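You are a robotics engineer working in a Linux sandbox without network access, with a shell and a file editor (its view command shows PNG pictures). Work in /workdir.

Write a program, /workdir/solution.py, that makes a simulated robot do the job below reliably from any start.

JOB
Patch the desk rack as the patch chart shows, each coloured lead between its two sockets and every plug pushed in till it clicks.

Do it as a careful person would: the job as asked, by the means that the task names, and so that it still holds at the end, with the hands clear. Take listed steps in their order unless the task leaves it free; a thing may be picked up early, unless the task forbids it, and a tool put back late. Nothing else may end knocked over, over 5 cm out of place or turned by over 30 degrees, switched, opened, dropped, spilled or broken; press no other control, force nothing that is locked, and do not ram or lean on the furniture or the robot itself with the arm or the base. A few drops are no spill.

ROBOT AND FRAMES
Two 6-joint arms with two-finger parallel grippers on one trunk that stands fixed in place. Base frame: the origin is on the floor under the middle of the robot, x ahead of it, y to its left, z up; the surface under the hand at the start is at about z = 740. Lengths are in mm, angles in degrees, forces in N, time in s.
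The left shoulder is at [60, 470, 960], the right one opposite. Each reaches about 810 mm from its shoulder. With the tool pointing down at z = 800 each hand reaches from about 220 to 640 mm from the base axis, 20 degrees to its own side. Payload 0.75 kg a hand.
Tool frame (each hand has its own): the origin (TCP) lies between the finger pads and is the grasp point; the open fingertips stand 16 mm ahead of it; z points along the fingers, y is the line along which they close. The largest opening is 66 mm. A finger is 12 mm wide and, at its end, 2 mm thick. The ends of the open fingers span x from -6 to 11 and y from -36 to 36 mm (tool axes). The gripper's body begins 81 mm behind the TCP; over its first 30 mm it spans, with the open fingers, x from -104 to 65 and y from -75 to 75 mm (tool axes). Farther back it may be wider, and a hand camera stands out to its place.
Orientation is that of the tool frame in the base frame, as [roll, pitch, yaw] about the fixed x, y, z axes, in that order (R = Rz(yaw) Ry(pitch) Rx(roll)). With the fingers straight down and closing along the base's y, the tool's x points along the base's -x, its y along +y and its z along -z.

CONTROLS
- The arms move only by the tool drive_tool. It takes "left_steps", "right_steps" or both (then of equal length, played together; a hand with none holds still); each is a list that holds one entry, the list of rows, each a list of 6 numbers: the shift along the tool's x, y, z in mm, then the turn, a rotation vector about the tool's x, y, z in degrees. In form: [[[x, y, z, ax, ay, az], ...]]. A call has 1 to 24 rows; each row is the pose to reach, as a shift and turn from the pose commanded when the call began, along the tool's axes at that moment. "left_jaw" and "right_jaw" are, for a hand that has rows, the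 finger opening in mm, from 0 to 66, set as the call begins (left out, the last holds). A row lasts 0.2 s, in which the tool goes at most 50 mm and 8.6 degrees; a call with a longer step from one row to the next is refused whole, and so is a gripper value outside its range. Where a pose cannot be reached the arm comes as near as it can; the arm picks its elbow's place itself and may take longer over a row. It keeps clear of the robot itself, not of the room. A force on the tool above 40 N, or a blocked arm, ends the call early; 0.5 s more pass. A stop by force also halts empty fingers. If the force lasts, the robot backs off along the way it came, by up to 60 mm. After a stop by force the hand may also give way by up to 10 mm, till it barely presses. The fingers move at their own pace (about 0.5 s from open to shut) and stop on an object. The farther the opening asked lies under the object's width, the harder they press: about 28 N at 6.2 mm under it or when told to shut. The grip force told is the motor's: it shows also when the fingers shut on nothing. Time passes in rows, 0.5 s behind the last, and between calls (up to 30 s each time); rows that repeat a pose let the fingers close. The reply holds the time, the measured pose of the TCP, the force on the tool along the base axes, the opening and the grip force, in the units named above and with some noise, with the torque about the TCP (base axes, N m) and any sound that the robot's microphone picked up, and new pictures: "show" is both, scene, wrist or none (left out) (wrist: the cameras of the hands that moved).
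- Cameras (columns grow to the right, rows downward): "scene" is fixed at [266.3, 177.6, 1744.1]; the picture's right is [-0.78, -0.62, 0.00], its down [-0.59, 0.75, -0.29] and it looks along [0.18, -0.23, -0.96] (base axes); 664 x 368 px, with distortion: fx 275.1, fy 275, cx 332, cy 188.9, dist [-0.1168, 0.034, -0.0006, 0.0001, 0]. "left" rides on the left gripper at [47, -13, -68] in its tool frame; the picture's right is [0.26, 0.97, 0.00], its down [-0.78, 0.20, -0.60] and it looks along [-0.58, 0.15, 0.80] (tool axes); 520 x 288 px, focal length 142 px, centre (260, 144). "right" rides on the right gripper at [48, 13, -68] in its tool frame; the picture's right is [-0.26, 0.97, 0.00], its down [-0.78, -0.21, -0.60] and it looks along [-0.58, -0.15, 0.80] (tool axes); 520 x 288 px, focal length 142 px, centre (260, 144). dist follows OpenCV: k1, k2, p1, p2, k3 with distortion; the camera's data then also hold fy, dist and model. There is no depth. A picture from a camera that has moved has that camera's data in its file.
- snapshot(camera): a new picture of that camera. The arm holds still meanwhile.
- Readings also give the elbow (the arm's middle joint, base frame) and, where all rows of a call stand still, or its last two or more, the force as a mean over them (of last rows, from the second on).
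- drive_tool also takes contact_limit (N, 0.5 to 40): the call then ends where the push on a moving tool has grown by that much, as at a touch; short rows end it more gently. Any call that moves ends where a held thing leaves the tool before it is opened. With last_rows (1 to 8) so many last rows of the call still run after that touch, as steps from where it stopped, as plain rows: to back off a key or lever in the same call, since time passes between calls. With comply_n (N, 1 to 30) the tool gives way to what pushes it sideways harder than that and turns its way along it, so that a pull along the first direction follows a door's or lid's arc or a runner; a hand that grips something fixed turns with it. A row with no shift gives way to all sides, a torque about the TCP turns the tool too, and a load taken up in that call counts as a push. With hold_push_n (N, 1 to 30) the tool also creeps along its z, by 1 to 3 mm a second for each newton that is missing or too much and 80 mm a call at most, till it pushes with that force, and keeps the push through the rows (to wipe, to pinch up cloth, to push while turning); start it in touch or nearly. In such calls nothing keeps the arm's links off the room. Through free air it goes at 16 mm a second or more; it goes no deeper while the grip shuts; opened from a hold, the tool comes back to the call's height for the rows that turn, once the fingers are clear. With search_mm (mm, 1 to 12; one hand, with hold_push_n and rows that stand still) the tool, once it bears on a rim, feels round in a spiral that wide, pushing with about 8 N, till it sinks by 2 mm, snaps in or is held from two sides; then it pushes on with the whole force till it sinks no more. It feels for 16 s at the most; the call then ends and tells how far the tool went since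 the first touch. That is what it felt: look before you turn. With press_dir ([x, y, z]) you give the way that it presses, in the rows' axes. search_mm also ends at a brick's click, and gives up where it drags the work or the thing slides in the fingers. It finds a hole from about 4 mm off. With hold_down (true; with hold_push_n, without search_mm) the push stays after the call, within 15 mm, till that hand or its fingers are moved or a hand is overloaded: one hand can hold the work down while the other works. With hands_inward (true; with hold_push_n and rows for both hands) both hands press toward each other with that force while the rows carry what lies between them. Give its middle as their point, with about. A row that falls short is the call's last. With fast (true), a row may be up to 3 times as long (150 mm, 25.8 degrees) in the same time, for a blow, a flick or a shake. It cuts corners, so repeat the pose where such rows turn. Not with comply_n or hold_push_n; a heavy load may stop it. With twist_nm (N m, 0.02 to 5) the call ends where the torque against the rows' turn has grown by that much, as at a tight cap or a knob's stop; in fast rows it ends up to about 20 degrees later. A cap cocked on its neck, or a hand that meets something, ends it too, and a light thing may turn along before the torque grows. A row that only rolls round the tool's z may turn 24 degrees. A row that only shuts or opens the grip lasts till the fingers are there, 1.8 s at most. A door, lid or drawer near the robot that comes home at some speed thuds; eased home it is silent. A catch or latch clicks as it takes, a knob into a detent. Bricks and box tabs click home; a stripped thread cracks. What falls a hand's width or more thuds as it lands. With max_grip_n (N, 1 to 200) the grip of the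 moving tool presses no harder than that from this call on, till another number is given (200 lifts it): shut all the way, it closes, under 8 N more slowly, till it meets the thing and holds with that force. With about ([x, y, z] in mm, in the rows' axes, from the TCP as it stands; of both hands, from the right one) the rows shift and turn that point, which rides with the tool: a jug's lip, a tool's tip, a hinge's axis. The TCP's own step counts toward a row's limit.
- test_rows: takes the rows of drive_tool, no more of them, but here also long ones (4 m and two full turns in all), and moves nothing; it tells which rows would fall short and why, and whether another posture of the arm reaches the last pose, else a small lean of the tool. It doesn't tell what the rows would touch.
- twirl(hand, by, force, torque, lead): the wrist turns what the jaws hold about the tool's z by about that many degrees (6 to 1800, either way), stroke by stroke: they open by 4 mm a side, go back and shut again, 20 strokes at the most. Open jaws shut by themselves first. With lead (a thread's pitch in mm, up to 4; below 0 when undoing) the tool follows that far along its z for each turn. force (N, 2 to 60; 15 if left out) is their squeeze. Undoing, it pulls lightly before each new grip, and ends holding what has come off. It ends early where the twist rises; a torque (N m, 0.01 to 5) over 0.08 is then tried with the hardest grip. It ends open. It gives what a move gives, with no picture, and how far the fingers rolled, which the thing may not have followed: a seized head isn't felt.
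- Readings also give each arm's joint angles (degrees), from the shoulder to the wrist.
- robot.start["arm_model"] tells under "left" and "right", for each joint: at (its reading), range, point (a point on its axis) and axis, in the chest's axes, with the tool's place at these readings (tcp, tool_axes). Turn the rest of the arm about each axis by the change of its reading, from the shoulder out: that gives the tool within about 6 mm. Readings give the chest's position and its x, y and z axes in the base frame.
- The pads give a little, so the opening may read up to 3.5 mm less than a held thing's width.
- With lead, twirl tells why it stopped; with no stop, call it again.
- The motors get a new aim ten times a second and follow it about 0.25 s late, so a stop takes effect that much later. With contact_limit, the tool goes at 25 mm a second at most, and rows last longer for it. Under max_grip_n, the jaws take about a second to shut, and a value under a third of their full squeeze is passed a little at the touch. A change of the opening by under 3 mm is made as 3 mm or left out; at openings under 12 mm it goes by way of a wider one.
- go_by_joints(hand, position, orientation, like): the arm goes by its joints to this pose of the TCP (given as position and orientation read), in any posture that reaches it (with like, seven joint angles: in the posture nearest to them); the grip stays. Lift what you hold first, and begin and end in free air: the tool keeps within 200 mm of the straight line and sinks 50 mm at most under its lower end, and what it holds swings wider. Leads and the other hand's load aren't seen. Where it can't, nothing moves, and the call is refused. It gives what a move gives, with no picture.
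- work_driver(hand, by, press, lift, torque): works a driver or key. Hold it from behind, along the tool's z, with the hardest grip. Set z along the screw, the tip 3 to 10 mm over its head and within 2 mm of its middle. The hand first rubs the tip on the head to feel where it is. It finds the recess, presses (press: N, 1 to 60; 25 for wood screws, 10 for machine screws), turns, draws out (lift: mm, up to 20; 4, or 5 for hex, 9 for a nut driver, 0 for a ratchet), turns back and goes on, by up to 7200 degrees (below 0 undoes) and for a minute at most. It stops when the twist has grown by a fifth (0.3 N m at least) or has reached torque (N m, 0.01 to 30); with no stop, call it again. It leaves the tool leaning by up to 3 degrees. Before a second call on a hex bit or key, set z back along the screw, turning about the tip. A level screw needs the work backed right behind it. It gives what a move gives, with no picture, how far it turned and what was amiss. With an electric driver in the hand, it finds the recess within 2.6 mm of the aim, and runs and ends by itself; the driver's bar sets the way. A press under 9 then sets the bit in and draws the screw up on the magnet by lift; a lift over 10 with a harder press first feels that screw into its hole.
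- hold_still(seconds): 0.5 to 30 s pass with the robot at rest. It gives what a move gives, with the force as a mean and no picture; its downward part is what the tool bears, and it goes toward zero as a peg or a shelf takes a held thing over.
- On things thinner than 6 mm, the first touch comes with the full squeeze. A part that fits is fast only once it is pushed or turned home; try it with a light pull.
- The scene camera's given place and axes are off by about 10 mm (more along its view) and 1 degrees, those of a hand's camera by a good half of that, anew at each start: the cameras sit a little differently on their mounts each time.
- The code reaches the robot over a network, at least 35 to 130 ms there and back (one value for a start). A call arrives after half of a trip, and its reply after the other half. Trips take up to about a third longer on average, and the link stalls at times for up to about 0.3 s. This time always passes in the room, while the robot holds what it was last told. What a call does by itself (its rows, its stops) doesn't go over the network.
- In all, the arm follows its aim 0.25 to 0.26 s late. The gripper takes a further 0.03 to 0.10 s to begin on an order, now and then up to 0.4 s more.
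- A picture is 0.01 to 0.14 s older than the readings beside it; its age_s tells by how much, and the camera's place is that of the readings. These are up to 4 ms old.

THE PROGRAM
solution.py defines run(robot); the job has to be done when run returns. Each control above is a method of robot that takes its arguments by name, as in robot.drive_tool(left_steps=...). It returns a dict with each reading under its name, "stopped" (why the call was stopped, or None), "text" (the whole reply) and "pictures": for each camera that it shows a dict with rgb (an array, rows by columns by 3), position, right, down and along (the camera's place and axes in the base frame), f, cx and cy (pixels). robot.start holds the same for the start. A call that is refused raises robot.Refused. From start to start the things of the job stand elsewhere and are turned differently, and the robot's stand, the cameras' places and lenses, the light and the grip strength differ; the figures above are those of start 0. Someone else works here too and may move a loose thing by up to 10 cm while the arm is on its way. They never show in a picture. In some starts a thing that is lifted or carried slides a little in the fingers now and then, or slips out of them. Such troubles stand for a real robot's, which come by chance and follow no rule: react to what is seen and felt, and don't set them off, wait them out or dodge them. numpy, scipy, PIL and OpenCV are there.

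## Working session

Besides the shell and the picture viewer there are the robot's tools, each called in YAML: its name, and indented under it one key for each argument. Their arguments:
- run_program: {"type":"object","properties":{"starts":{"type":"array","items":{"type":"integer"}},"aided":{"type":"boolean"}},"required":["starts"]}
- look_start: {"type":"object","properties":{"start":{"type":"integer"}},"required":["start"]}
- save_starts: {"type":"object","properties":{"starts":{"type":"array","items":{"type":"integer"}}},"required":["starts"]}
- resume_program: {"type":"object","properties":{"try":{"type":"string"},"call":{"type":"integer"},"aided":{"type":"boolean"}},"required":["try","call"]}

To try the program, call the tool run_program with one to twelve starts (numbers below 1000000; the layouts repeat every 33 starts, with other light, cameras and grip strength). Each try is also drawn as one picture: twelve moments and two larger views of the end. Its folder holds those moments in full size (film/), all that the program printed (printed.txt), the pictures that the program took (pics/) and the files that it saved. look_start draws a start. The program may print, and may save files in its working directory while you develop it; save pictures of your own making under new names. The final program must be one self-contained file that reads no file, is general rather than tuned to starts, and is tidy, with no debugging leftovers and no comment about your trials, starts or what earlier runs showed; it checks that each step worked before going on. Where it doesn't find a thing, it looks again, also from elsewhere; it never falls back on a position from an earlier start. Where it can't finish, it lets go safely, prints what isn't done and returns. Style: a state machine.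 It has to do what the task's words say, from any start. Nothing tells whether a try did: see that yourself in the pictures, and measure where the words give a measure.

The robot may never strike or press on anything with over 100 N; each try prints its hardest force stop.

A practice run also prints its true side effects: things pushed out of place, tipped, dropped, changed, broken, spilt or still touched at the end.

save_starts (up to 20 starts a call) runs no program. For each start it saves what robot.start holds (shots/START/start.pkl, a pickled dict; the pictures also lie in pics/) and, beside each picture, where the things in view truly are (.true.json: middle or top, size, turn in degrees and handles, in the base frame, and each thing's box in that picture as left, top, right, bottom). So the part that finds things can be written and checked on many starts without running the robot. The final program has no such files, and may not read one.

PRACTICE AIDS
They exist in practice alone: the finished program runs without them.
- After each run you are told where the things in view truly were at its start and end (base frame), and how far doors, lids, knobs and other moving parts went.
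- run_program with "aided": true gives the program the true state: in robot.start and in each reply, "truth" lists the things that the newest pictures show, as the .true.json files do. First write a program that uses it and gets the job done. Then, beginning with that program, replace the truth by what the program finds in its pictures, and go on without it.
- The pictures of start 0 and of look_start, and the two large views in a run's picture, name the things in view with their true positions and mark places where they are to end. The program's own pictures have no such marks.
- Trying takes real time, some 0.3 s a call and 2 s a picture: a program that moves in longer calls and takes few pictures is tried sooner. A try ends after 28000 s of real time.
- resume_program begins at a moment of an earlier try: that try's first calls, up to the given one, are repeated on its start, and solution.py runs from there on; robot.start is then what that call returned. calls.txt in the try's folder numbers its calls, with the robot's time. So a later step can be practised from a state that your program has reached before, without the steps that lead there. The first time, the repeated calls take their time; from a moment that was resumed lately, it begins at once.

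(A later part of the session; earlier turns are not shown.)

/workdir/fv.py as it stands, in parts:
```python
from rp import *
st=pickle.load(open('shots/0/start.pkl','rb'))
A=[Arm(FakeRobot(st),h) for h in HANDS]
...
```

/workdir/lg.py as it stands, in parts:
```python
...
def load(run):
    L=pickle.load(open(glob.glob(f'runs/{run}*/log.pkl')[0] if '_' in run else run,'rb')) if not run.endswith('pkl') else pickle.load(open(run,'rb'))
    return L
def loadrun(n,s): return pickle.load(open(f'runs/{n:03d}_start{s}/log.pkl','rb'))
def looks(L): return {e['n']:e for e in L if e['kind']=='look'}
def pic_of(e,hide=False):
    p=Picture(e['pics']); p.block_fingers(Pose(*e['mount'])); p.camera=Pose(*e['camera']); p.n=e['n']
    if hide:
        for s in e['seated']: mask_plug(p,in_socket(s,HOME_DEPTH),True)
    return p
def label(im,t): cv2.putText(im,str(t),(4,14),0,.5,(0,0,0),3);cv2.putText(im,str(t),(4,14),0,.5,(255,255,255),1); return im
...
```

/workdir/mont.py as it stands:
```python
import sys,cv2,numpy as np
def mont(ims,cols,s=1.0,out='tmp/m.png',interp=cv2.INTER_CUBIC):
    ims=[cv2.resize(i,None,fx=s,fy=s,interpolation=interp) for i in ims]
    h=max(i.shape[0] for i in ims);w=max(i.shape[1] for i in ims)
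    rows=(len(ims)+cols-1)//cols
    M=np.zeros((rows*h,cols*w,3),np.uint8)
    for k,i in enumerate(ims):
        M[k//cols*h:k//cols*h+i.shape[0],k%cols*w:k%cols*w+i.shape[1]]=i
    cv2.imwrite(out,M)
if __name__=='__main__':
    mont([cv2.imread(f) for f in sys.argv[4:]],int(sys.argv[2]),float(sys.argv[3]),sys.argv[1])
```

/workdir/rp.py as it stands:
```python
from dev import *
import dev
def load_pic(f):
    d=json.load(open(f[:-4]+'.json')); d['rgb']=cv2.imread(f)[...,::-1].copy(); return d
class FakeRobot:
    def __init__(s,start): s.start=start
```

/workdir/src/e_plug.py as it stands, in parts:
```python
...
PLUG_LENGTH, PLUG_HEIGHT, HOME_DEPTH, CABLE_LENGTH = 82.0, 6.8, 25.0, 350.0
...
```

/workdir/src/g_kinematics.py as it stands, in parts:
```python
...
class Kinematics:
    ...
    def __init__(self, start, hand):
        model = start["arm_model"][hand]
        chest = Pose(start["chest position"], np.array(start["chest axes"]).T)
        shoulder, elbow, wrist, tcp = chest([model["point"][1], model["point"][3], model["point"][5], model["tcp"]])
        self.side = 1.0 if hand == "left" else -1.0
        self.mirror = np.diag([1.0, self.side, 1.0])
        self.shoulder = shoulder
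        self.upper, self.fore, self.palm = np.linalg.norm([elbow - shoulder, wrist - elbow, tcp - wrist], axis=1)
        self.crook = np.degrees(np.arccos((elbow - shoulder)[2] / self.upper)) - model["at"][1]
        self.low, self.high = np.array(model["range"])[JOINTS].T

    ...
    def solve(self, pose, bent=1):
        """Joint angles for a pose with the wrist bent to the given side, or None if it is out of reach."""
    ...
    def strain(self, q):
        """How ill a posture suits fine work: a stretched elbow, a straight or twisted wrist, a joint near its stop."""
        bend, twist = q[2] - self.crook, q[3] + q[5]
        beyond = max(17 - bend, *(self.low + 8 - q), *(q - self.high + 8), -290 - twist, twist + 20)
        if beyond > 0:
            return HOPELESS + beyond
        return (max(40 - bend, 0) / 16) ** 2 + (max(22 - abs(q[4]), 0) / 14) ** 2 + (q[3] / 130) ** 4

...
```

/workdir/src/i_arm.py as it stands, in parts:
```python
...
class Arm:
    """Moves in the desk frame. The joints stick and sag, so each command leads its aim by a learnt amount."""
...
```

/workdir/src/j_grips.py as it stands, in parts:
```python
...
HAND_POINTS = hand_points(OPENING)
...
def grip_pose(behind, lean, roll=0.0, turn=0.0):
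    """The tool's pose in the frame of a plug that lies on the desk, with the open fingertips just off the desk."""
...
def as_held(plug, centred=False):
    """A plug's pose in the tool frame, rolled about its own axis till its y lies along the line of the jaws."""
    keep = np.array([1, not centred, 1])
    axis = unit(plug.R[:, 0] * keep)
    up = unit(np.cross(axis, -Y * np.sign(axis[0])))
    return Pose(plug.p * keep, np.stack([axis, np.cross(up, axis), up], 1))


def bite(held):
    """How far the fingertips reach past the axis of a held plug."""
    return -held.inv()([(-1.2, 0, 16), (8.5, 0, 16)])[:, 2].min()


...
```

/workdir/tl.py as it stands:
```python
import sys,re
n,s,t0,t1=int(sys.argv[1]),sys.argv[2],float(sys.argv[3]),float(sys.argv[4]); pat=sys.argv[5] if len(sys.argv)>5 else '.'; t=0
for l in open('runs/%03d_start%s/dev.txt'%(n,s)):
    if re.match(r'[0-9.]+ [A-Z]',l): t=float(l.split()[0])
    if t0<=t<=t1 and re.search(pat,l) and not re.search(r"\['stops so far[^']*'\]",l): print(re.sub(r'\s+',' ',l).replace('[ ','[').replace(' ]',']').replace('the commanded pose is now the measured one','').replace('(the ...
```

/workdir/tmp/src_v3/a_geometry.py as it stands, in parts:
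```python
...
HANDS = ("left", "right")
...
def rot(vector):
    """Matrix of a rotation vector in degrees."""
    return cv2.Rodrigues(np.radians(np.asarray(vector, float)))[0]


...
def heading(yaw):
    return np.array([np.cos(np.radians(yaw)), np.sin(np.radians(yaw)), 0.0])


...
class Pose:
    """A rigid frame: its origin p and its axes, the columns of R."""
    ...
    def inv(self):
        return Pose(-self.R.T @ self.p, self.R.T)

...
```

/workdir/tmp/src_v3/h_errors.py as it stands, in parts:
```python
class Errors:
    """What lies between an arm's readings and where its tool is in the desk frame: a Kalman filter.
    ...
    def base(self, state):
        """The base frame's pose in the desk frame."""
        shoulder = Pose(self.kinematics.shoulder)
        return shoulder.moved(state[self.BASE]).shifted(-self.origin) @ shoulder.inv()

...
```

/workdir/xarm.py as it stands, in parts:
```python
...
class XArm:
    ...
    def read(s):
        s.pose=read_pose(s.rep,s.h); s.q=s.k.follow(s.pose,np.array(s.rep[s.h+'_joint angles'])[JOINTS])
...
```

```bash
cd /workdir && cat > pd.py <<'E'
import sys,glob,re
SY=(360.2, 310.4, 244.45, 176.15, 100, 50, 0,-50, -100, -176.15, -244.45, -310.4, -360.2)
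for d in sorted(sum([glob.glob('runs/%03d_*'%int(a)) for a in sys.argv[1].split(',')],[]),key=lambda d:int(d.split('start')[1])):
    T=open(d+'/dev.txt').read().split('\n'); prev=None; cur=None; snap=False
    print(d)
    for l in T:
        m=re.search(r'GRASP (\w+) (\w+)->(\d+).*behind (\d+).*at \[ *(\S+) +(\S+) *\] yaw (\S+)',l)
        if m: cur=m
        if 'heard: snap' in l: snap=True
        if 'loose' in l:
            P=[(p[0],*map(int,p[1:])) for p in re.findall(r'(\w)\((-?\d+),(-?\d+),(-?\d+)\)',l)]
            if prev and snap and cur:
                x,y=float(cur[5]),float(cur[6]); c=cur[2][0]
                old=sorted(prev,key=lambda p:(p[0]!=c,abs(p[1]-x)+abs(p[2]-y)))[1:]
                s=''
                for p in old:
                    N=sorted([q for q in P if q[0]==p[0]],key=lambda q:abs(q[1]-p[1])+abs(q[2]-p[2]))
                    if not N: s+=' %s lost'%(p,)
                    elif p[0]==c or abs(N[0][1]-p[1])+abs(N[0][2]-p[2])>12: s+=' %s%s>%s'%(p[0],p[1:],N[0][1:])
                print('  %s %s(%.0f,%.0f,%s)b%s->%d:'%(cur[1][0],c,x,y,cur[7],cur[4],SY[int(cur[3])]),s.replace(', ',','))
            prev=P; snap=False
E
python pd.py 11
```

```text
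runs/011_start0
  l r(-47,100,-14)b42->244:  r(-35,149,-16)>(-39,145,-38)
  l r(-36,149,-29)b42->310: 
  r b(-32,-196,-4)b42->-176:  b(-28,-146,-6)>(-7,-130,1)
  r b(-9,-128,2)b42->50: 
  r g(-36,-324,-2)b42->-310:  g(-34,-272,-1)>(-2,-251,3)
  r g(-3,-249,5)b42->-50: 
  r w(-58,-17,-30)b42->0:  w(-84,-65,-31)>(-37,-98,-20)
  r w(-38,-98,-19)b57->-244: 
  l y(-46,252,-23)b42->176:  y(-70,205,-25)>(-6,202,24)
  l y(21,177,2)b42->100: 
runs/011_start1
  l r(-99,119,-9)b42->244:  r(-98,166,-8)>(-88,161,-24)
  l w(-35,78,5)b42->0:  w(-30,26,6)>(-12,29,25)
  l y(-55,231,2)b42->100:  y(-59,282,4)>(-67,298,46) r(-88,158,-26)>(-24,104,-41)
  l y(-66,298,46)b42->176:  r(-23,104,-40)>(-3,104,-36)
  l r(-4,106,-35)b57->310: 
  r b(-45,-122,14)b49->-176:  b(-58,-71,14)>(-52,-55,30)
  r b(-53,-55,30)b66->50: 
  r g(-46,-297,24)b42->-310:  g(-68,-251,25)>(-32,-223,18)
  r g(-32,-226,15)b42->-50: 
runs/011_start7
  l w(-71,1,-2)b42->0:  w(-71,-53,0)>(-31,-94,-21)
  r w(-32,-95,-20)b42->-244: 
  l y(-133,237,-19)b42->176:  y(-111,287,-20)>(-86,335,43)
  l r(-105,86,-8)b42->244:  r(-98,138,-8)>(-188,201,147) y(-86,335,43)>(-62,354,44)
  l y(-64,355,46)b42->100:  r(-98,121,-50)>(-6,195,-5)
  l r(-6,196,-4)b66->310: 
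  r g(-33,-344,-10)b42->-50:  g(-23,-294,-10)>(-26,-281,-32)
  r b(-65,-212,-10)b42->-176:  b(-61,-160,-7)>(-4,-142,-11)
runs/011_start9
  l y(-82,322,31)b42->176:  y(-55,278,31)>(-56,280,57)
  l y(-32,272,50)b42->100: 
  l w(-55,41,6)b42->0:  w(-47,-18,1)>(-17,-45,-3) r(-154,77,-175)>(-44,97,19)
  r w(-17,-47,-3)b42->-244: 
  l r(-40,72,0)b42->244:  r(-66,139,12)>(-56,133,-20)
  r b(-69,-120,15)b57->-176:  b(-74,-69,12)>(-64,-39,36)
  r g(-65,-293,-16)b42->-310:  g(-49,-232,17)>(3,-219,50) r(-51,132,-21)>(-57,119,-31)
  l r(-65,101,-48)b42->310: 
runs/011_start11
  r g(-57,-273,-3)b42->-310:  g(-44,-220,-2)>(-26,-198,15) b(-234,-83,88)>(-237,-104,100)
  l w(-57,-2,-11)b42->0:  w(-65,-54,-10)>(-27,-84,-15)
  r w(-28,-85,-15)b42->-244: 
  r g(-27,-197,15)b42->-50:  b(-105,-106,79)>(-253,-88,108) b(-239,-104,101)>(-253,-88,108)
  l y(-31,332,-22)b42->176:  y(-50,284,-22)>(-45,294,48)
  l y(-45,294,48)b42->100: 
  l r(-72,64,-11)b72->244:  r(-63,114,-11)>(-86,119,-73)
  l r(-87,116,-72)b66->310: 
  r b(-255,-87,109)b57->-176:  b(-209,-44,100)>(-164,-47,100)
runs/011_start17
  l y(-96,294,5)b42->176:  y(-92,243,4)>(-36,212,8)
  l r(-62,64,-15)b42->244:  r(-49,112,-17)>(-45,122,-27) y(-36,212,8)>(-24,188,0)
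  l r(-45,124,-23)b49->310:  y(-24,188,0)>(-4,186,23)
  r b(-101,-208,-33)b49->-176:  b(-50,-161,-29)>(-23,-106,1) w(-44,-21,38)>(-44,-2,63) w(-124,30,53)>(-136,34,77)
  r w(-137,30,77)b42->0:  w(-44,-2,63)>(-6,-41,1) b(-23,-106,1)>(-15,-95,10)
  r b(-16,-93,12)b49->50: 
  r w(-7,-41,2)b42->-244: 
  r g(-37,-317,-9)b42->-310:  g(-27,-265,-8)>(-12,-248,5)
  r g(-37,-198,26)b42->-50: 
runs/011_start19
  l r(-60,108,-31)b42->244:  r(-33,153,-31)>(-42,155,-41) y(-148,219,-26)>(-137,209,-31) y(-127,264,-25)>(-122,273,-21)
  l r(-41,156,-40)b42->310:  y(-137,209,-31)>(-104,291,-50) y(-122,273,-21)>(-104,291,-50)
  r b(-85,-195,-17)b49->-176:  b(-63,-130,17)>(-10,-87,67) y(-219,348,177)>(-198,410,126)
  l w(-74,13,25)b42->0:  w(-34,-46,20)>(-18,-69,-7) y(-198,410,126)>(-105,292,-52)
  r g(-91,-213,-0)b42->-310:  g(-91,-265,-1)>(-20,-262,39) b(-10,-89,67)>(-1,-180,27)
  r w(-19,-68,-8)b49->-244:  y(-95,287,-34)>(-103,292,-49)
  r b(-2,-183,25)b72->50:  y(-219,347,177)>(-101,296,-47)
  l y(16,99,-1)b42->100: 
runs/011_start32
  l r(-74,123,-20)b42->244:  r(-49,161,-23)>(-55,159,-39) y(-89,232,19)>(-74,260,20)
  l y(-87,280,10)b42->176:  y(-74,260,20)>(-114,308,77) r(-55,159,-39)>(-32,162,-39)
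  l y(-112,307,73)b42->100: 
  l r(-28,163,-45)b57->310: 
  l w(-30,-3,-36)b42->0:  w(-59,-43,-36)>(-18,-58,-6)
  r w(-19,-60,-6)b49->-244: 
  r b(-66,-177,23)b42->-176:  b(-90,-127,24)>(-37,-80,20)
  r g(-48,-299,4)b42->-310:  g(-51,-248,4)>(-33,-225,16)
  r g(-33,-226,16)b72->-50:  b(-129,-68,-107)>(-161,-77,-150)
```

```bash
cd /workdir && python tl.py 11 19 520 600 | cut -c1-170; python tl.py 11 7 1490 1536 | cut -c1-170
```

```text
522.7 SURVEY 
 loose [93, 94] y(-101,296,-47) y(-96,285,-36) g(-17,-263,35) 
529.3 APPROACH left yellow->3 cost 0.32 behind 42 direct True at [-101.27 295.8] yaw -47 
 see 95 (0, 0.0) yellow like 0.44 46 tip [-96.51 292.58 6.49] ax [-43.93 1.3] inhand [20.01 -6.66 82.01] [-2.99 28.25] w 65.9 
 see 95 (0, 0.0) yellow like 0.62 63 tip [-99.27 286.05 1.46] ax [-33.1 -10.75] inhand [20.01 -0.25 87.88] [-13.58 40.56] w 65.9 
 see 95 (0, 0.0) yellow like 0.58 63 tip [-99.3 286.1 1.55] ax [-33.17 -11.] inhand [20. -0.26 87.78] [-13.51 40.81] w 65.9 
 see 95 (0, 0.0) yellow like 0.57 44 tip [-96.1 287.73 13.06] ax [-31.04 -3.9] inhand [26.57 -3.58 78.22] [-15.7 33.45] w 65.9 
 see 95 (0, 0.0) yellow like 0.54 28 tip [-94.12 289.24 24.81] ax [-29.63 2.47] inhand [32.59 -5.92 68.1] [-17. 26.78] w 65.9 
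 see 95 (0, 0.0) yellow like 0.49 19 tip [-107.55 283.63 35.42] ax [-53.22 14.87] inhand [33.34 7.85 56.5] [6.23 14.52] w 65.9 
 see 95 (0, 0.0) yellow like 0.48 24 tip [-107.73 283.61 39.26] ax [-54.27 17.99] inhand [35.15 8.04 53.12] [7.15 11.22] w 65.9 
 see 95 (0, 0.0) yellow like 0.49 26 tip [-110.11 280.1 23.37] ax [-60.81 0.7] inhand [28.09 11.99 67.44] [13.75 29.02] w 65.9 
 see 95 (0, 0.0) yellow like 0.47 28 tip [-106.88 283.58 35.62] ax [-53.05 11.99] inhand [33.88 7.4 56.57] [6.11 17.5] w 65.9 
535.5 GRASP left yellow->3 cost 5.57 behind 42 direct True at [-99.27 286.05] yaw -33 
 see 96 (0, 0.0) yellow like 0.75 69 tip [-95.93 285.48 6.54] ax [-32.92 -2.16] inhand [43.68 -0.43 41.9] [-2.1 15.51] w 23.8 
 see 97 (0, 0.0) yellow like 0.69 72 tip [-88.53 278.55 7.03] ax [-33.21 0.13] inhand [37.58 5.16 41.42] [0.28 25.56] w 24.1 
 FAIL the fingers don't get down round it 
549.9 WITHDRAW 
554.6 SURVEY 
 loose [98, 99] y(-99,289,-46) y(-93,285,-33) g(-17,-262,36) 
559.2 APPROACH left yellow->3 cost 1.38 behind 66 direct True at [-98.66 288.97] yaw -46 
 see 100 (0, 0.0) yellow like 0.68 67 tip [-91.45 292.96 6.62] ax [-41.89 2.22] inhand [36.22 -10.22 92.03] [-4.12 27.67] w 65.7 
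565.8 GRASP left yellow->3 cost 4.16 behind 66 direct True at [-91.45 292.96] yaw -42 
 see 101 (0, 0.0) yellow like 0.64 45 tip [-92.19 292.41 7.57] ax [-42.09 1.1] inhand [53. -1.96 56.01] [-0.43 28.47] w 23.6 
 see 102 (0, 0.0) yellow like 0.65 51 tip [-92.11 292.03 7.49] ax [-42.15 1.13] inhand [59.72 0.12 43.46] [0.21 28.86] w 23.6 
574.6 LIFT 
 way_up [0 0 0] bite 5.3 
 see 103 (0, 0.0) yellow like 0.52 47 tip [-92.67 292.93 40.14] ax [-42.01 -12.76] inhand [51.7 0.02 54.79] [-0.06 42.64] w 12.4 
 see 103 (0, 0.0) yellow like 0.53 48 tip [-92.67 292.96 40.16] ax [-42.03 -12.8] inhand [51.69 -0. 54.76] [-0.04 42.68] w 12.4 
577.8 CARRY 
 ! 581.6 ['stops so far: 1, the hardest at 40 N', 'stopped in row 15 (left hand): the force on the tool passed its limit at 40 N ; '] 
 INTERRUPTED stopped in row 15 (left hand): the force on the tool passed its limit at 40 N ;  
 FAIL carry ended early: stopped in row 15 (left hand): the force on the tool passed its limit at 40 N ;  
581.6 RECOVER 
581.6 LAY_DOWN 
589.7 WITHDRAW 
594.5 SURVEY 
 loose [104, 105] y(-72,289,-43) y(-96,229,-53) g(-18,-261,38) 
599.4 APPROACH left yellow->3 cost 2.00 behind 42 direct True at [-71.93 288.79] yaw -43 
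 see 106 (17, 0.44) yellow like 0.97 78 tip [-70.65 290.12 6.63] ax [-36.99 1.18] inhand [6.71 -2.56 80.76] [-6.51 29.72] w 65.5 
1494.1 APPROACH right green->11 cost 7.27 behind 42 direct True at [-134.45 -188.02] yaw 129 
 see 253 (49, 0.63) green like 0.46 32 tip [-132.11 -195.27 5.62] ax [134.16 -0.32] inhand [12.75 -10.91 77.61] [-4.82 23.66] w 66.0 
 see 253 (49, 0.63) green like 0.68 56 tip [-52.53 -275.56 5.62] ax [-44.92 -3.84] inhand [-90.65 -0.34 33.15] [5.2 -160.6] w 66.0 
 see 253 (49, 0.63) green like 0.67 50 tip [-52.14 -275.91 5.33] ax [-44.81 -2.53] inhand [-91.24 -0.3 33.23] [5.48 -159.32] w 66.0 
 see 253 (49, 0.63) green like 0.61 46 tip [-53.17 -274.79 6.42] ax [-44.96 -6.06] inhand [-89.41 -0.25 32.83] [4.87 -162.82] w 66.0 
 see 253 (49, 0.63) green like 0.51 44 tip [-51.61 -274.92 14.09] ax [-43.8 1.71] inhand [-87.38 1.83 25.57] [7.01 -155.21] w 66.0 
 see 253 (49, 0.63) green like 0.34 40 tip [-74.03 -246.32 -9.73] ax [-34.39 -11.88] inhand [-63.8 -0.37 62.] [14.1 -170.4] w 66.0 
 see 253 (49, 0.63) green like 0.31 34 tip [-73.7 -246.67 -8.19] ax [-34.49 -10.74] inhand [-63.63 -0.14 60.42] [14.21 -169.2] w 66.0 
 see 253 (49, 0.63) green like 0.25 38 tip [-75.05 -244.55 0.2] ax [-33.51 -12.98] inhand [-57.98 1.2 53.85] [14.71 -171.71] w 66.0 
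 see 253 (49, 0.63) green like 0.25 26 tip [-80.46 -240.39 13.81] ax [-32.82 -26.59] inhand [-46.34 1.37 44.03] [12.1 173.55] w 66.0 
1510.5 GRASP right green->11 cost 7.06 behind 57 direct True at [-52.53 -275.56] yaw -45 
 see 254 (19, 0.31) green like 0.49 48 tip [-52.72 -276.55 8.41] ax [-44.8 1.23] inhand [46.12 -2.89 53.17] [-0.14 28.85] w 23.8 
 see 255 (16, 0.34) green like 0.33 56 tip [-52.12 -276.38 7.05] ax [-44.51 -0.17] inhand [52.91 -0.92 42.27] [-0.55 30.08] w 23.8 
1529.1 LIFT 
 way_up [-15 -8 0] bite 4.4 
 see 256 (26, 0.36) green like 0.87 64 tip [-73.04 -285.95 42.71] ax [-44.9 0.95] inhand [53.43 -0.02 42.29] [0.03 28.85] w 12.5 
1532.3 CARRY 
 ! 1534.8 ['stops so far: 1, the hardest at 40 N', 'stopped in row 9 (right hand): the force on the tool passed its limit at 40 N ; '] 
 INTERRUPTED stopped in row 9 (right hand): the force on the tool passed its limit at 40 N ;  
 FAIL carry ended early: stopped in row 9 (right hand): the force on the tool passed its limit at 40 N ;  
1534.8 RECOVER 
1534.8 LAY_DOWN 
 ! 1537.1 ['stops so far: 2, the hardest at 54 N', 'stopped in row 4 (right hand): the force on the tool passed its limit at 54 N ; '] 
 INTERRUPTED stopped in row 4 (right hand): the force on the tool passed its limit at 54 N ;  
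 FAIL lay_down ended early: stopped in row 4 (right hand): the force on the tool passed its limit at 54 N ;  
```

```bash
cd /workdir && python - <<'E'
from lg import *
import mont as M
A=loadrun(11,19);B=loadrun(11,7)
def one(L,n,s=1.3):
    e=looks(L)[n]; return label(bgr(pic_of(e),s),f"{n} {e['state']} {e['rep']['time']}")
mont([one(A,93),one(A,100),one(A,103),one(A,104),one(B,253),one(B,256)],2)
E
```

```text
(no output)
```

View /workdir/tmp/m.png

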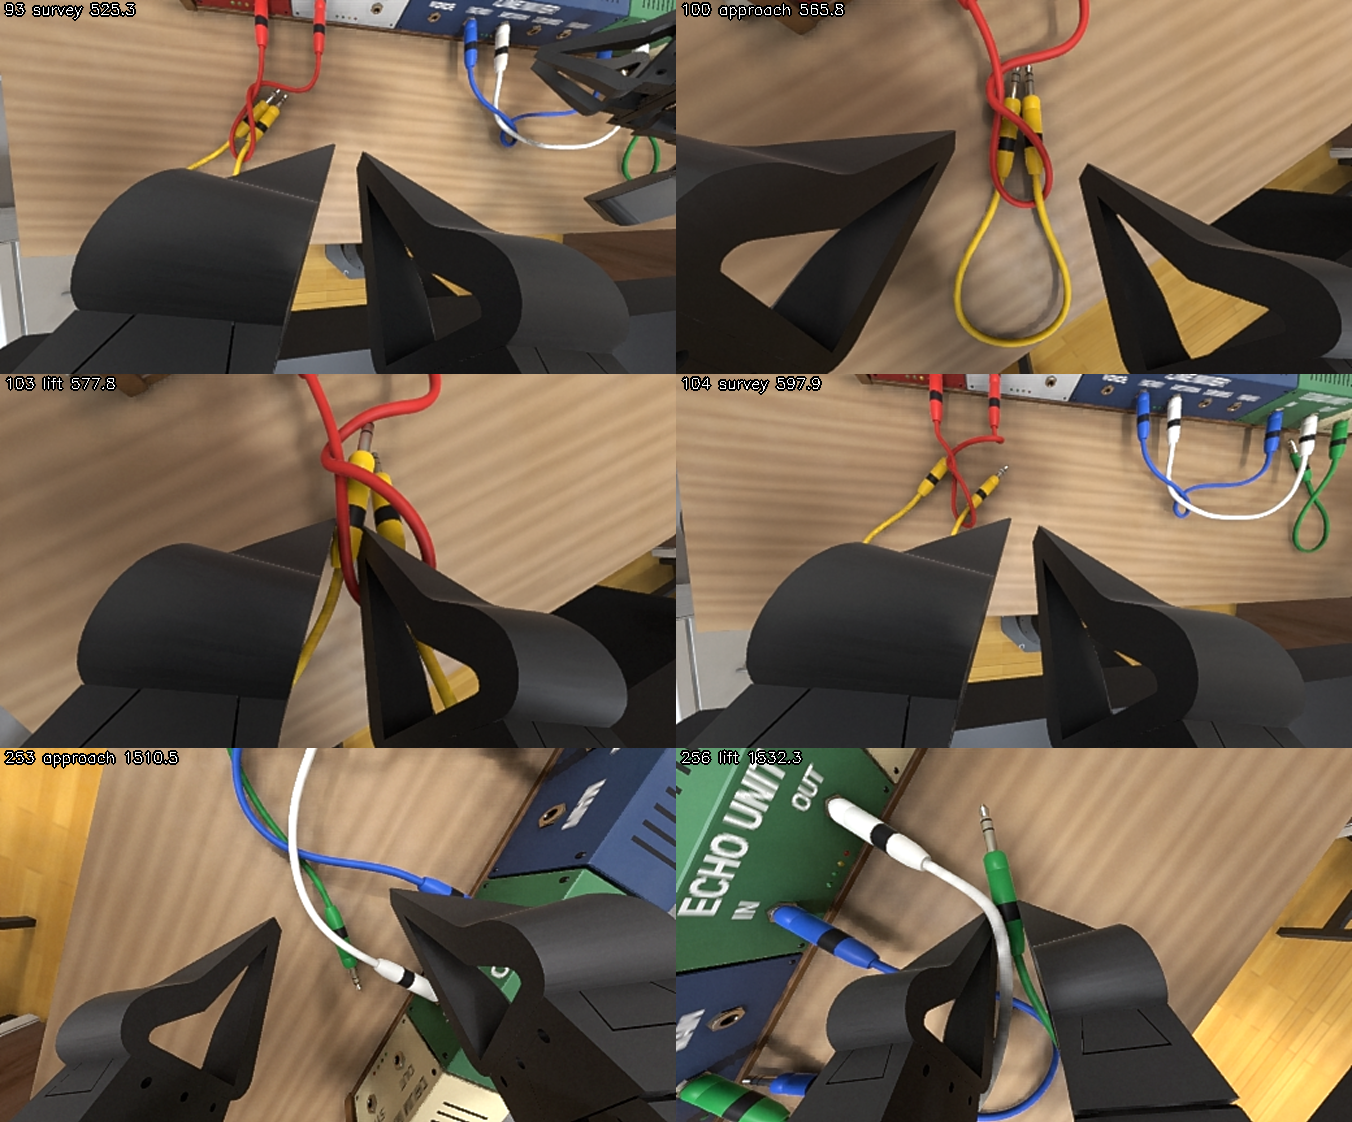

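```bash
cd /workdir && cat > gm.py <<'E'
from lg import *
def misses(run,starts):
  for s in starts:
    L=loadrun(run,s); K=looks(L); T=open(f'runs/{run:03d}_start{s}/dev.txt').read().split('\n')
    for i,l in enumerate(T):
        if "get down round" in l:
            n=int([x for x in T[:i] if x.startswith('  see')][-1].split()[1]); e=K[n]; j=[k for k,x in enumerate(L) if x is e][0]
            g=[x for x in L[:j] if x['kind']=='glide'][-2:]
            tool=Pose(*e['tool']); f=[x for x in L if x['kind']=='plug' and x['n']==n][0]; held=tool.inv()@Pose(*f['plug'])
            gl=[x for x in T[:i] if 'GRASP' in x][-1].split()
            print(s,n,gl[2],gl[3],'b',gl[7],'tips z %.1f'%tool(HAND_POINTS)[:,2].min(),'bite %.1f'%bite(as_held(held)),'lat %.1f'%held(-float(gl[7])*X)[1],'F',np.array(e['rep'][e['h']+'_ft_force']),'short',g[-1]['target']-e['q'],'q',e['q'].round())
            yield L,n
ims=[]
for L,n in misses(11,(0,1,7,9,17,19)):
    e=looks(L)[n]; ims.append(label(bgr(pic_of(e),1)[:230,110:410].copy(),n))
mont(ims,5)
E
python gm.py
```

```text
0 104 left yellow->3 b 42 tips z 7.4 bite -0.1 lat -1.9 F [-0.2  1.8  7. ] short [ 0.03  0.71  0.37 -0.71  0.24  0.56] q [  37.   33.  109.  -26.   13. -145.]
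0 109 left yellow->3 b 49 tips z 4.8 bite 1.9 lat -2.4 F [-0.6  1.4  5. ] short [ 0.18  0.54  0.2  -1.95  0.28  2.01] q [  37.   33.  111.  -26.   12. -145.]
0 124 left yellow->4 b 96 tips z 13.0 bite -5.7 lat -6.5 F [ 1.4 -1.1 10. ] short [ 0.13  1.05  0.62  0.62 -0.22  0.03] q [ 53.  50.  73. -34.  53. -84.]
0 129 left yellow->4 b 96 tips z 12.5 bite -6.4 lat -4.1 F [-4.2  4.5 11.1] short [ 0.09  1.16  0.39  0.56 -0.3  -0.13] q [  48.   50.   69.  -16.   56. -100.]
0 134 left yellow->4 b 96 tips z 12.0 bite -5.0 lat -5.0 F [-3.3  3.  11.1] short [ 0.08  1.32 -0.05  0.46  0.24 -0.  ] q [ 48.  50.  68. -16.  56. -99.]
0 139 left yellow->4 b 96 tips z 10.1 bite -4.1 lat -4.9 F [-2.   3.1  8.2] short [-0.15  0.95  0.18  0.64 -0.09  0.22] q [ 53.  51.  72. -34.  54. -83.]
0 144 left yellow->4 b 96 tips z 11.6 bite -4.7 lat -3.9 F [-3.8  4.6 11.3] short [ 0.02  1.15  0.22  0.52 -0.25 -0.22] q [ 48.  51.  68. -16.  57. -98.]
0 149 left yellow->4 b 72 tips z 1.4 bite 3.3 lat -0.5 F [0.6 0.6 0.7] short [ 0.01  0.18  0.02  0.06 -0.09  0.09] q [ 52.  53.  70. -40.  55. -78.]
0 154 left yellow->4 b 96 tips z 11.9 bite -4.3 lat -6.0 F [ 2.5 -3.2 13.3] short [ 0.03  0.93  0.68  0.62 -0.31 -0.05] q [ 48.  53.  63. -16.  60. -94.]
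1 49 left yellow->3 b 66 tips z 1.8 bite 3.3 lat -0.9 F [ 0.7 -1.3 -0.1] short [ 0.03  0.35 -0.03 -0.18  0.08  0.46] q [ 41.  35. 109. -49.  43. -59.]
7 100 right blue->9 b 57 tips z 4.7 bite 2.6 lat 0.7 F [1.7 2.8 3.8] short [-0.03  0.54  0.08  0.56 -0.03 -0.18] q [ 51.  38. 102. -52.  36. -77.]
9 82 left red->2 b 49 tips z 12.8 bite -4.3 lat -5.3 F [-3.7  4.9 14.4] short [ 0.15  1.24  0.41  0.63 -0.45  0.54] q [ 56.  43.  90. -43.  49. -71.]
9 97 left red->1 b 42 tips z 7.1 bite 0.4 lat -5.0 F [0.5 0.4 7.5] short [0.06 0.81 0.23 0.07 0.33 0.05] q [  43.   31.  114.  -43.   18. -110.]
9 102 left red->1 b 49 tips z 8.8 bite -1.1 lat -1.7 F [ 2.   1.3 10.7] short [ 0.17  1.06  0.25  0.09 -0.01  0.5 ] q [  44.   30.  116.  -46.   19. -105.]
9 107 left red->1 b 42 tips z 4.6 bite 2.5 lat -2.0 F [1.3 2.3 6. ] short [ 0.11  0.41  0.5  -0.83 -0.12  1.38] q [  43.   31.  114.  -43.   19. -110.]
9 112 left red->1 b 57 tips z 9.7 bite -2.7 lat -2.2 F [ 0.4  3.2 13. ] short [ 0.02  1.09  0.49 -0.48 -0.19  1.03] q [  44.   29.  117.  -48.   18. -104.]
9 117 left red->1 b 42 tips z 4.8 bite 2.5 lat -1.5 F [ 0.7 -1.6  4.2] short [ 0.35  0.55  0.18  0.24 -0.    0.35] q [  43.   31.  114.  -42.   18. -112.]
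9 194 left red->1 b 72 tips z 8.7 bite 0.0 lat -0.1 F [ 0.2 -0.2  9. ] short [ 0.19  1.01  0.33  0.8   0.25 -0.88] q [ 45.  28. 120. -55.  17. -95.]
17 55 left yellow->4 b 72 tips z 14.5 bite -11.2 lat -1.3 F [-8.5  5.8 17.3] short [-0.33  1.24  0.42  0.66 -1.03  0.08] q [ 57.  53.  67. -34.  69. -91.]
17 125 left yellow->4 b 72 tips z 13.2 bite -10.1 lat -0.8 F [-7.8  3.  17.5] short [-0.43  1.27  0.02  0.77 -0.73 -0.16] q [ 57.  53.  68. -34.  69. -90.]
19 97 left yellow->3 b 42 tips z 10.8 bite -6.2 lat 5.0 F [-0.5  1.6 11.3] short [-0.19  1.4   0.49 -0.7  -0.11  0.98] q [  22.   22.  132. -111.   10.  -85.]
19 160 right green->7 b 96 tips z 5.7 bite 1.6 lat 0.4 F [2.  0.5 3.1] short [-0.01  0.42  0.76  0.81  0.01 -1.34] q [ 20.  29. 122. -98. -15. -95.]
19 165 right green->7 b 96 tips z 6.5 bite 0.5 lat -0.7 F [-0.1 -0.2  5. ] short [-0.03  0.72  0.48  1.38  0.03 -2.06] q [  19.   29.  121. -102.  -16.  -93.]
19 170 right green->7 b 96 tips z 5.5 bite 0.6 lat 1.5 F [ 1.4 -0.2  5.1] short [-0.09  0.52  0.48  0.52  0.06 -1.02] q [  19.   29.  121. -101.  -16.  -93.]
```

View /workdir/tmp/m.png

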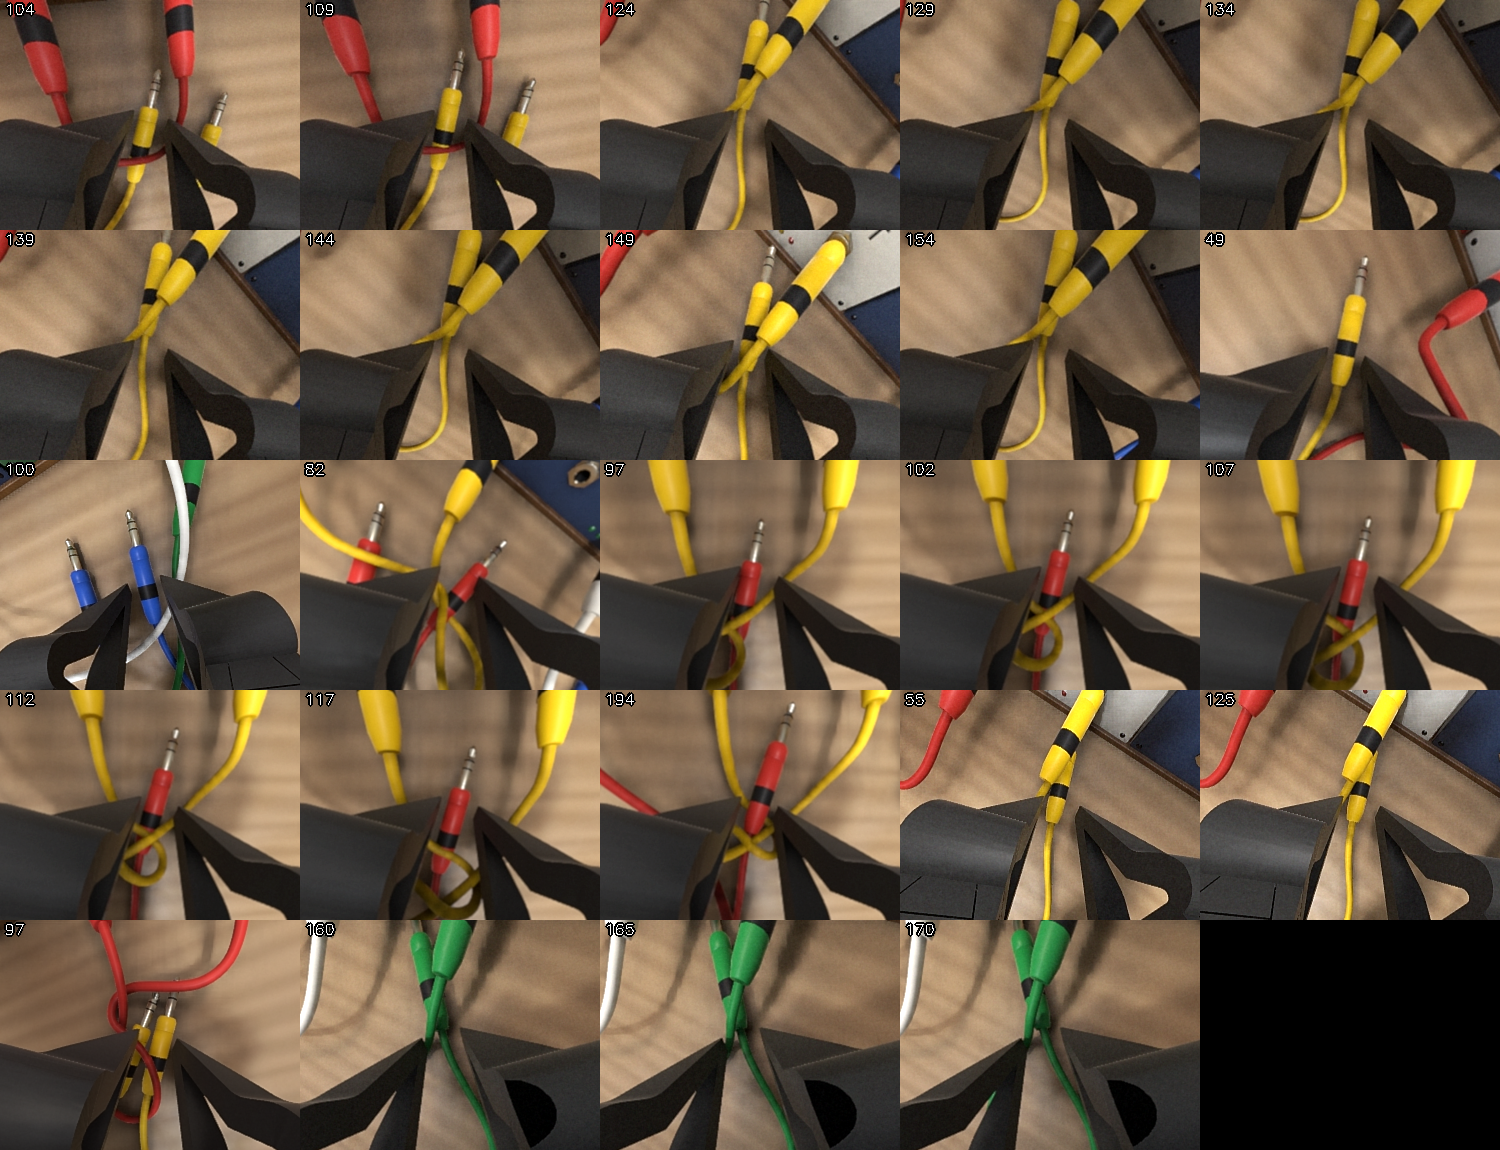

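```bash
cd /workdir && python tl.py 11 32 735 760 | cut -c1-260; python tl.py 11 19 790 810 | cut -c1-260; python - <<'E'
from lg import *
for s,t0,t1 in ((32,735,752),(19,790,807),(7,1755,1768)):
    L=loadrun(11,s)
    for e in L:
        if e['kind']=='take' and t0<=e['rep']['time']<=t1:
            r=e['rep']; ex=[l for l in r['text'].split('\n') if 'reach' in l]
            print(s,r['time'],e['state'],e['h'],e['q'].round(),'L',np.round(r['left_position']),'R',np.round(r['right_position']),ex)
E
```

```text
741.7 WITHDRAW 
746.2 SURVEY 
 INTERRUPTED out of reach 
 FAIL survey ended early: out of reach 
751.9 RECOVER 
751.9 SURVEY 
 loose [135, 136, 137, 138] b(-110,-25,70) 
790.1 SURVEY 
 loose [142, 143] y(36,151,-3) g(-17,-262,35) 
795.5 APPROACH right green->7 cost 12.27 behind 96 direct False at [-17.21 -262.26] yaw 35 
 INTERRUPTED out of reach 
 FAIL approach ended early: out of reach 
800.7 RECOVER 
800.7 WITHDRAW 
 INTERRUPTED out of reach 
 FAIL withdraw ended early: out of reach 
803.2 RECOVER 
803.2 WITHDRAW 
 INTERRUPTED out of reach 
 FAIL withdraw ended early: out of reach 
805.6 RECOVER 
805.6 WITHDRAW 
809.1 SURVEY 
 loose [144, 145] y(37,82,-1) g(-18,-263,36) 
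32 738.9 lay_down right [  48.   32.   96. -168.  -29.  -99.] L [349. 422. 942.] R [395. -64. 814.] []
32 741.7 lay_down right [  48.   38.   96. -165.  -23. -103.] L [349. 422. 942.] R [392. -64. 766.] []
32 743.1 withdraw right [  48.   38.   96. -165.  -23. -104.] L [349. 422. 942.] R [392. -63. 767.] []
32 746.2 withdraw right [  48.   28.   99. -167.  -30. -101.] L [349. 422. 942.] R [387. -75. 835.] []
32 748.9 survey left [  43.  -11.  137.  -37.   28. -119.] L [349. 283. 925.] R [387. -76. 835.] []
32 751.9 survey right [  44.    6.  131.  -83.   -1. -130.] L [348. 283. 925.] R [ 367. -171.  883.] ['right hand out of reach, approached as far as the arm can: row 10 (row 10: joint 6 at its end (1 is at the shoulder); short by 4.0 mm and 2.0 degrees)']
19 790.1 withdraw left [  36.   44.   66.   -5.   66. -140.] L [512. 159. 836.] R [ 348. -276.  929.] []
19 793.8 survey left [  41.  -11.  135.  -35.   31. -123.] L [357. 287. 930.] R [ 348. -276.  929.] []
19 795.5 survey right [  44.  -11.  137.  -40.   29. -120.] L [357. 287. 930.] R [ 348. -277.  924.] []
19 800.7 approach right [ 30.   7. 136. -97.   0. -82.] L [357. 287. 930.] R [ 406. -276.  852.] ["right hand out of reach, approached as far as the arm can: row 9 (row 9: the arm can't take that pose from this posture; short by 12.0 mm and 3.0 degrees)"]
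19 802.1 withdraw right [ 30.   7. 136. -97.   0. -82.] L [357. 287. 930.] R [ 407. -275.  852.] []
19 803.2 withdraw right [ 30.   5. 137. -97.   1. -82.] L [357. 287. 930.] R [ 404. -277.  863.] ["right hand out of reach, approached as far as the arm can: row 2 (row 2: the arm can't take that pose from this posture; short by 8.0 mm and 0.0 degrees)"]
19 804.6 withdraw right [ 30.   4. 137. -96.   1. -83.] L [357. 287. 930.] R [ 404. -277.  867.] []
19 805.6 withdraw right [ 30.  -0. 139. -95.   1. -84.] L [357. 287. 930.] R [ 398. -280.  885.] ["right hand out of reach, approached as far as the arm can: row 2 (row 2: the arm can't take that pose from this posture; short by 8.0 mm and 0.0 degrees)"]
19 807.0 withdraw right [ 30.  -1. 139. -88.   1. -90.] L [357. 287. 930.] R [ 398. -280.  888.] []
7 1755.2 approach right [  42.   54.   56. -164.  -44.  -31.] L [354. 426. 936.] R [518.  -8. 810.] []
7 1756.6 withdraw right [  42.   54.   56. -163.  -43.  -32.] L [354. 426. 936.] R [518.  -7. 810.] []
7 1758.5 withdraw right [  41.   49.   62. -163.  -43.  -33.] L [354. 426. 937.] R [512. -22. 830.] []
7 1761.2 survey left [  42.  -10.  136.  -39.   30. -118.] L [358. 288. 925.] R [512. -22. 831.] []
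7 1764.4 survey right [  39.   10.  124.  -69.   -1. -104.] L [358. 288. 924.] R [ 420. -170.  894.] ["right hand out of reach, approached as far as the arm can: row 11 (row 11: the arm can't take that pose from this posture; short by 7.0 mm and 1.0 degrees)"]
7 1765.8 survey left [  42.  -10.  136.  -39.   30. -117.] L [356. 288. 923.] R [ 420. -170.  894.] []
7 1767.2 survey right [  39.    8.  126.  -67.   -0. -106.] L [356. 288. 923.] R [ 416. -178.  899.] ['right hand out of reach, approached as far as the arm can: row 1 (row 1: joint 6 at its end (1 is at the shoulder); short by 19.0 mm and 4.0 degrees)']
```

```bash
cd /workdir && python - <<'E'
from lg import *
st=pickle.load(open('shots/0/start.pkl','rb')); print(st['arm_model']['left']['range'],st['arm_model']['right']['range'])
for s in (0,1,7,9,11,17,19,32):
    L=loadrun(11,s); last={}; out=[]
    for e in L:
        if e['kind']=='glide':
            h=e['h']; t=e['target']; q=e['q']
            if h in last and (last[h][4]*t[4]<0 or abs(t[3]-q[3])>12): out.append('%s %s %s>%s%s'%(e['state'][:5],h[0],last[h][3:].round().astype(int),t[3:].round().astype(int),'' if abs(t[3]-q[3])<12 else ' GOT %s'%q[3:].round().astype(int)))
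            last[h]=q
    print(s,len(out),' | '.join(out[:9]).replace('  ',' ').replace('  ',' '))
E
```

```text
[[-175.0, 175.0], [-104.0, 70.0], [0.0, 0.0], [2.0, 178.0], [-175.0, 175.0], [-105.0, 126.0], [-175.0, 175.0]] [[-175.0, 175.0], [-104.0, 70.0], [0.0, 0.0], [2.0, 178.0], [-175.0, 175.0], [-105.0, 126.0], [-175.0, 175.0]]
0 0 
1 0 
7 24 appro l [ -40 30 -117]>[ -41 -1 -129] | carry l [ -15 -2 -153]>[-56 27 -91] | appro r [ -39 30 -118]>[-166 -56 -122] | surve r [-167 -57 -122]>[ -38 30 -119] | appro l [ -38 31 -119]>[-165 -33 -50] | surve l [-166 -34 -50]>[ -38 30 -118] | appro r [ -38 30 -119]>[-163 -40 -20] | surve r [-163 -41 -20]>[ -38 30 -119] | appro l [ -38 30 -118]>[-167 -38 -25]
9 2 grasp r [ -16 17 -172]>[-166 -40 -25] | carry r [-170 -43 -15]>[ -24 53 -107]
11 12 appro l [ -33 25 -121]>[-109 -16 -74] | carry l [-106 -16 -78]>[ -42 25 -101] | appro l [ -33 25 -121]>[-124 -32 -90] | carry l [-119 -22 -97]>[-62 23 -91] | appro r [ -33 28 -124]>[-132 -39 -106] | carry r [-134 -40 -107]>[-46 27 -98] | appro r [ -34 28 -123]>[-139 -43 -91] | lay_d r [-140 -45 -95]>[-29 59 -99] | appro r [ -34 27 -123]>[-151 -32 -35]
17 6 appro r [ -37 34 -113]>[-139 -23 -63] | carry r [-153 -27 -50]>[ -34 43 -100] | appro r [ -37 34 -113]>[-101 -7 -77] | grasp r [-102 -8 -76]>[-93 16 -83] | inspe r [ -16 12 -137]>[-101 -21 -62] | finis r [-102 -21 -62]>[ -37 34 -113]
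19 18 appro l [ -34 31 -123]>[-135 -18 -54] | grasp l [-136 -19 -54]>[ -33 19 -159] | appro l [ -35 31 -123]>[-115 -19 -101] | grasp l [-115 -20 -101]>[ -28 23 -169] | appro l [ -34 31 -124]>[-112 -19 -106] | surve l [ -79 -30 -140]>[ -34 31 -124] | appro l [ -34 31 -124]>[-120 -18 -91] | carry l [-112 -13 -91]>[ -47 27 -102] | appro r [ -38 28 -123]>[-129 -19 -65]
32 6 appro l [ -36 28 -120]>[-156 -61 -74] | surve l [-155 -62 -74]>[ -37 28 -120] | grasp r [ -6 65 -156]>[-159 -40 -36] | surve r [-167 -30 -101]>[ -39 30 -119] | appro r [ -40 29 -118]>[-154 -25 -48] | withd r [-152 -24 -50]>[-32 58 -97]
```

```bash
cd /workdir && cat > fe3.py <<'E'
from rp import *
st=pickle.load(open('shots/0/start.pkl','rb'))
A=[Arm(FakeRobot(st),h) for h in HANDS]
for a in A: a.errors=Errors(a.kinematics,[0,0,740],15)
def post(a,pose,bents):
    best=np.inf
    for b in bents:
        q=a.kinematics.solve(a.errors.base(a.errors.state).inv()@pose,b)
        if q is not None: best=min(best,a.kinematics.strain(q))
    return best
yaws=range(-180,180,20)
for x in (330,400,470):
  print('x',x,'     ',' '.join('%4d'%y for y in yaws))
  for y in (400,280,160,40):
    for bents in ((1,),(1,-1)):
        row=[]
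        for yaw in yaws:
            plug=Pose(np.array([x,y,PLUG_HEIGHT])+50*heading(yaw),rot(yaw*Z))
            c=min((post(a,plug@grip_pose(49,lean,roll,turn),bents)+(roll/11)**2+extra,a.hand[0]+k) for a in A for lean,turn,extra,k in ((30,0,0,''),(24,0,.2,''),(10,0,5,'u'),(10,180,6,'t')) for roll in (0,-7,7,-13,13))
            row.append('%4s'%('%d%s'%(round(c[0]),c[1]) if c[0]<50 else '-'))
        print('  y %3d %d  '%(y,len(bents)),' '.join(row))
E
python fe3.py
```

```text
x 330       -180 -160 -140 -120 -100  -80  -60  -40  -20    0   20   40   60   80  100  120  140  160
  y 400 1    6lt  6lt  6lt  6lt  6lt  6lt  6lt  6lt   3l   1l   1l   0l   0l   0l   0l   0l   0l  7lt
  y 400 2    6lt  6lt  6lt  6lt   1l   1l   0l   0l   0l   0l   1l   0l   0l   0l   0l   0l   0l  7lt
  y 280 1    6lt  6lt  6lt  6lt  6lt  6lt  6lt   3l   1l   0l   0l   0l   0l   0l   0l   0l  7lt  6lt
  y 280 2    6lt  6lt   2l   1l   1l   0l   0l   0l   1l   0l   0l   0l   0l   0l   0l   0l  7lt  6lt
  y 160 1    6lt  6lt  6lt  6lt  6lt  6lt   2l   1l   0l   0l   0l   0l   0l   0l   0l  7lt  6lt  6lt
  y 160 2    6lt   3l   2l   1l   1l   0l   1l   1l   0l   0l   0l   0l   0l   0l   0l  7lt  6lt  6lt
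  y  40 1    6rt  6rt  6rt  6lt  6lt  6lt   1l   0l   0l   0r   0l   0l   0l   1l  5lu  7rt  6lt  6lt
  y  40 2    6rt   2l   2l   1l   1l   1l   1l   0l   0l   0r   0l   0l   0l   1l   1r   1r   2r   3r
x 400       -180 -160 -140 -120 -100  -80  -60  -40  -20    0   20   40   60   80  100  120  140  160
  y 400 1    6lt  6lt  6lt  6lt  6lt  6lt  6lt  6lt   3l   1l   0l   0l   0l   0l   0l   0l   0l  7lt
  y 400 2    6lt  6lt  6lt   4l   1l   1l   0l   0l   0l   1l   0l   0l   0l   0l   0l   0l   0l  7lt
  y 280 1    6lt  6lt  6lt  6lt  6lt  6lt  6lt   3l   1l   0l   0l   0l   0l   0l   0l   0l  7lt  6lt
  y 280 2    6lt  6lt   4l   1l   1l   1l   0l   1l   1l   0l   0l   0l   0l   0l   0l   0l  7lt  6lt
  y 160 1    6lt  6lt  6lt  6lt  6lt  6lt   3l   1l   0l   0l   0l   0l   0l   0l   0l   0l  6lt  6lt
  y 160 2    6lt   4l   2l   1l   1l   1l   1l   1l   0l   0l   0l   0l   0l   0l   0l   0l  6lt  6lt
  y  40 1    6lt  6lt  6lt  6lt  6lt  6lt   2l   0l   0l   0r   0r   0r   1l  5lu  5lu    -  6lt  6lt
  y  40 2    6lt   3l   2l   1l   1l   1l   2l   0l   0l   0r   0r   0r   1l   2r   2r   2r   3r  6lt
x 470       -180 -160 -140 -120 -100  -80  -60  -40  -20    0   20   40   60   80  100  120  140  160
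  y 400 1    6lt  6lt  6lt  6lt  6lt  6lt  6lt  6lt   2l   1l   0l   0l   0l   0l   0l   0l   0l  7lt
  y 400 2    6lt  6lt  6lt   3l   1l   1l   1l   0l   1l   1l   0l   0l   0l   0l   0l   0l   0l  7lt
  y 280 1    6lt  6lt  6lt  6lt  6lt  6lt  6lt   3l   1l   0l   0l   0l   0l   0l   0l   0l    -  6lt
  y 280 2    6lt  6lt   4l   2l   1l   1l   1l   1l   1l   0l   0l   0l   0l   0l   0l   0l  9lt  6lt
  y 160 1    6lt  6lt  6lt  6lt  6lt  6lt  6lt   1l   0l   0l   0l   0l   0l   0l   1l  5lu  7lt  6lt
  y 160 2    6lt  6lt   2l   2l   1l   1l   1l   1l   0l   0l   0l   0l   0l   0l   1l  5lu  7lt  6lt
  y  40 1    6lt  6lt  6lt  7lt    -    -    -   0l   0l   0l   0r   0r  6lu    -    -    -  6lt  6lt
  y  40 2    6lt  6lt   3l   2l   2l   2l   2l   0l   0l   0l   0r   0r   3r   2r   3r 10lt  6lt  6lt
```

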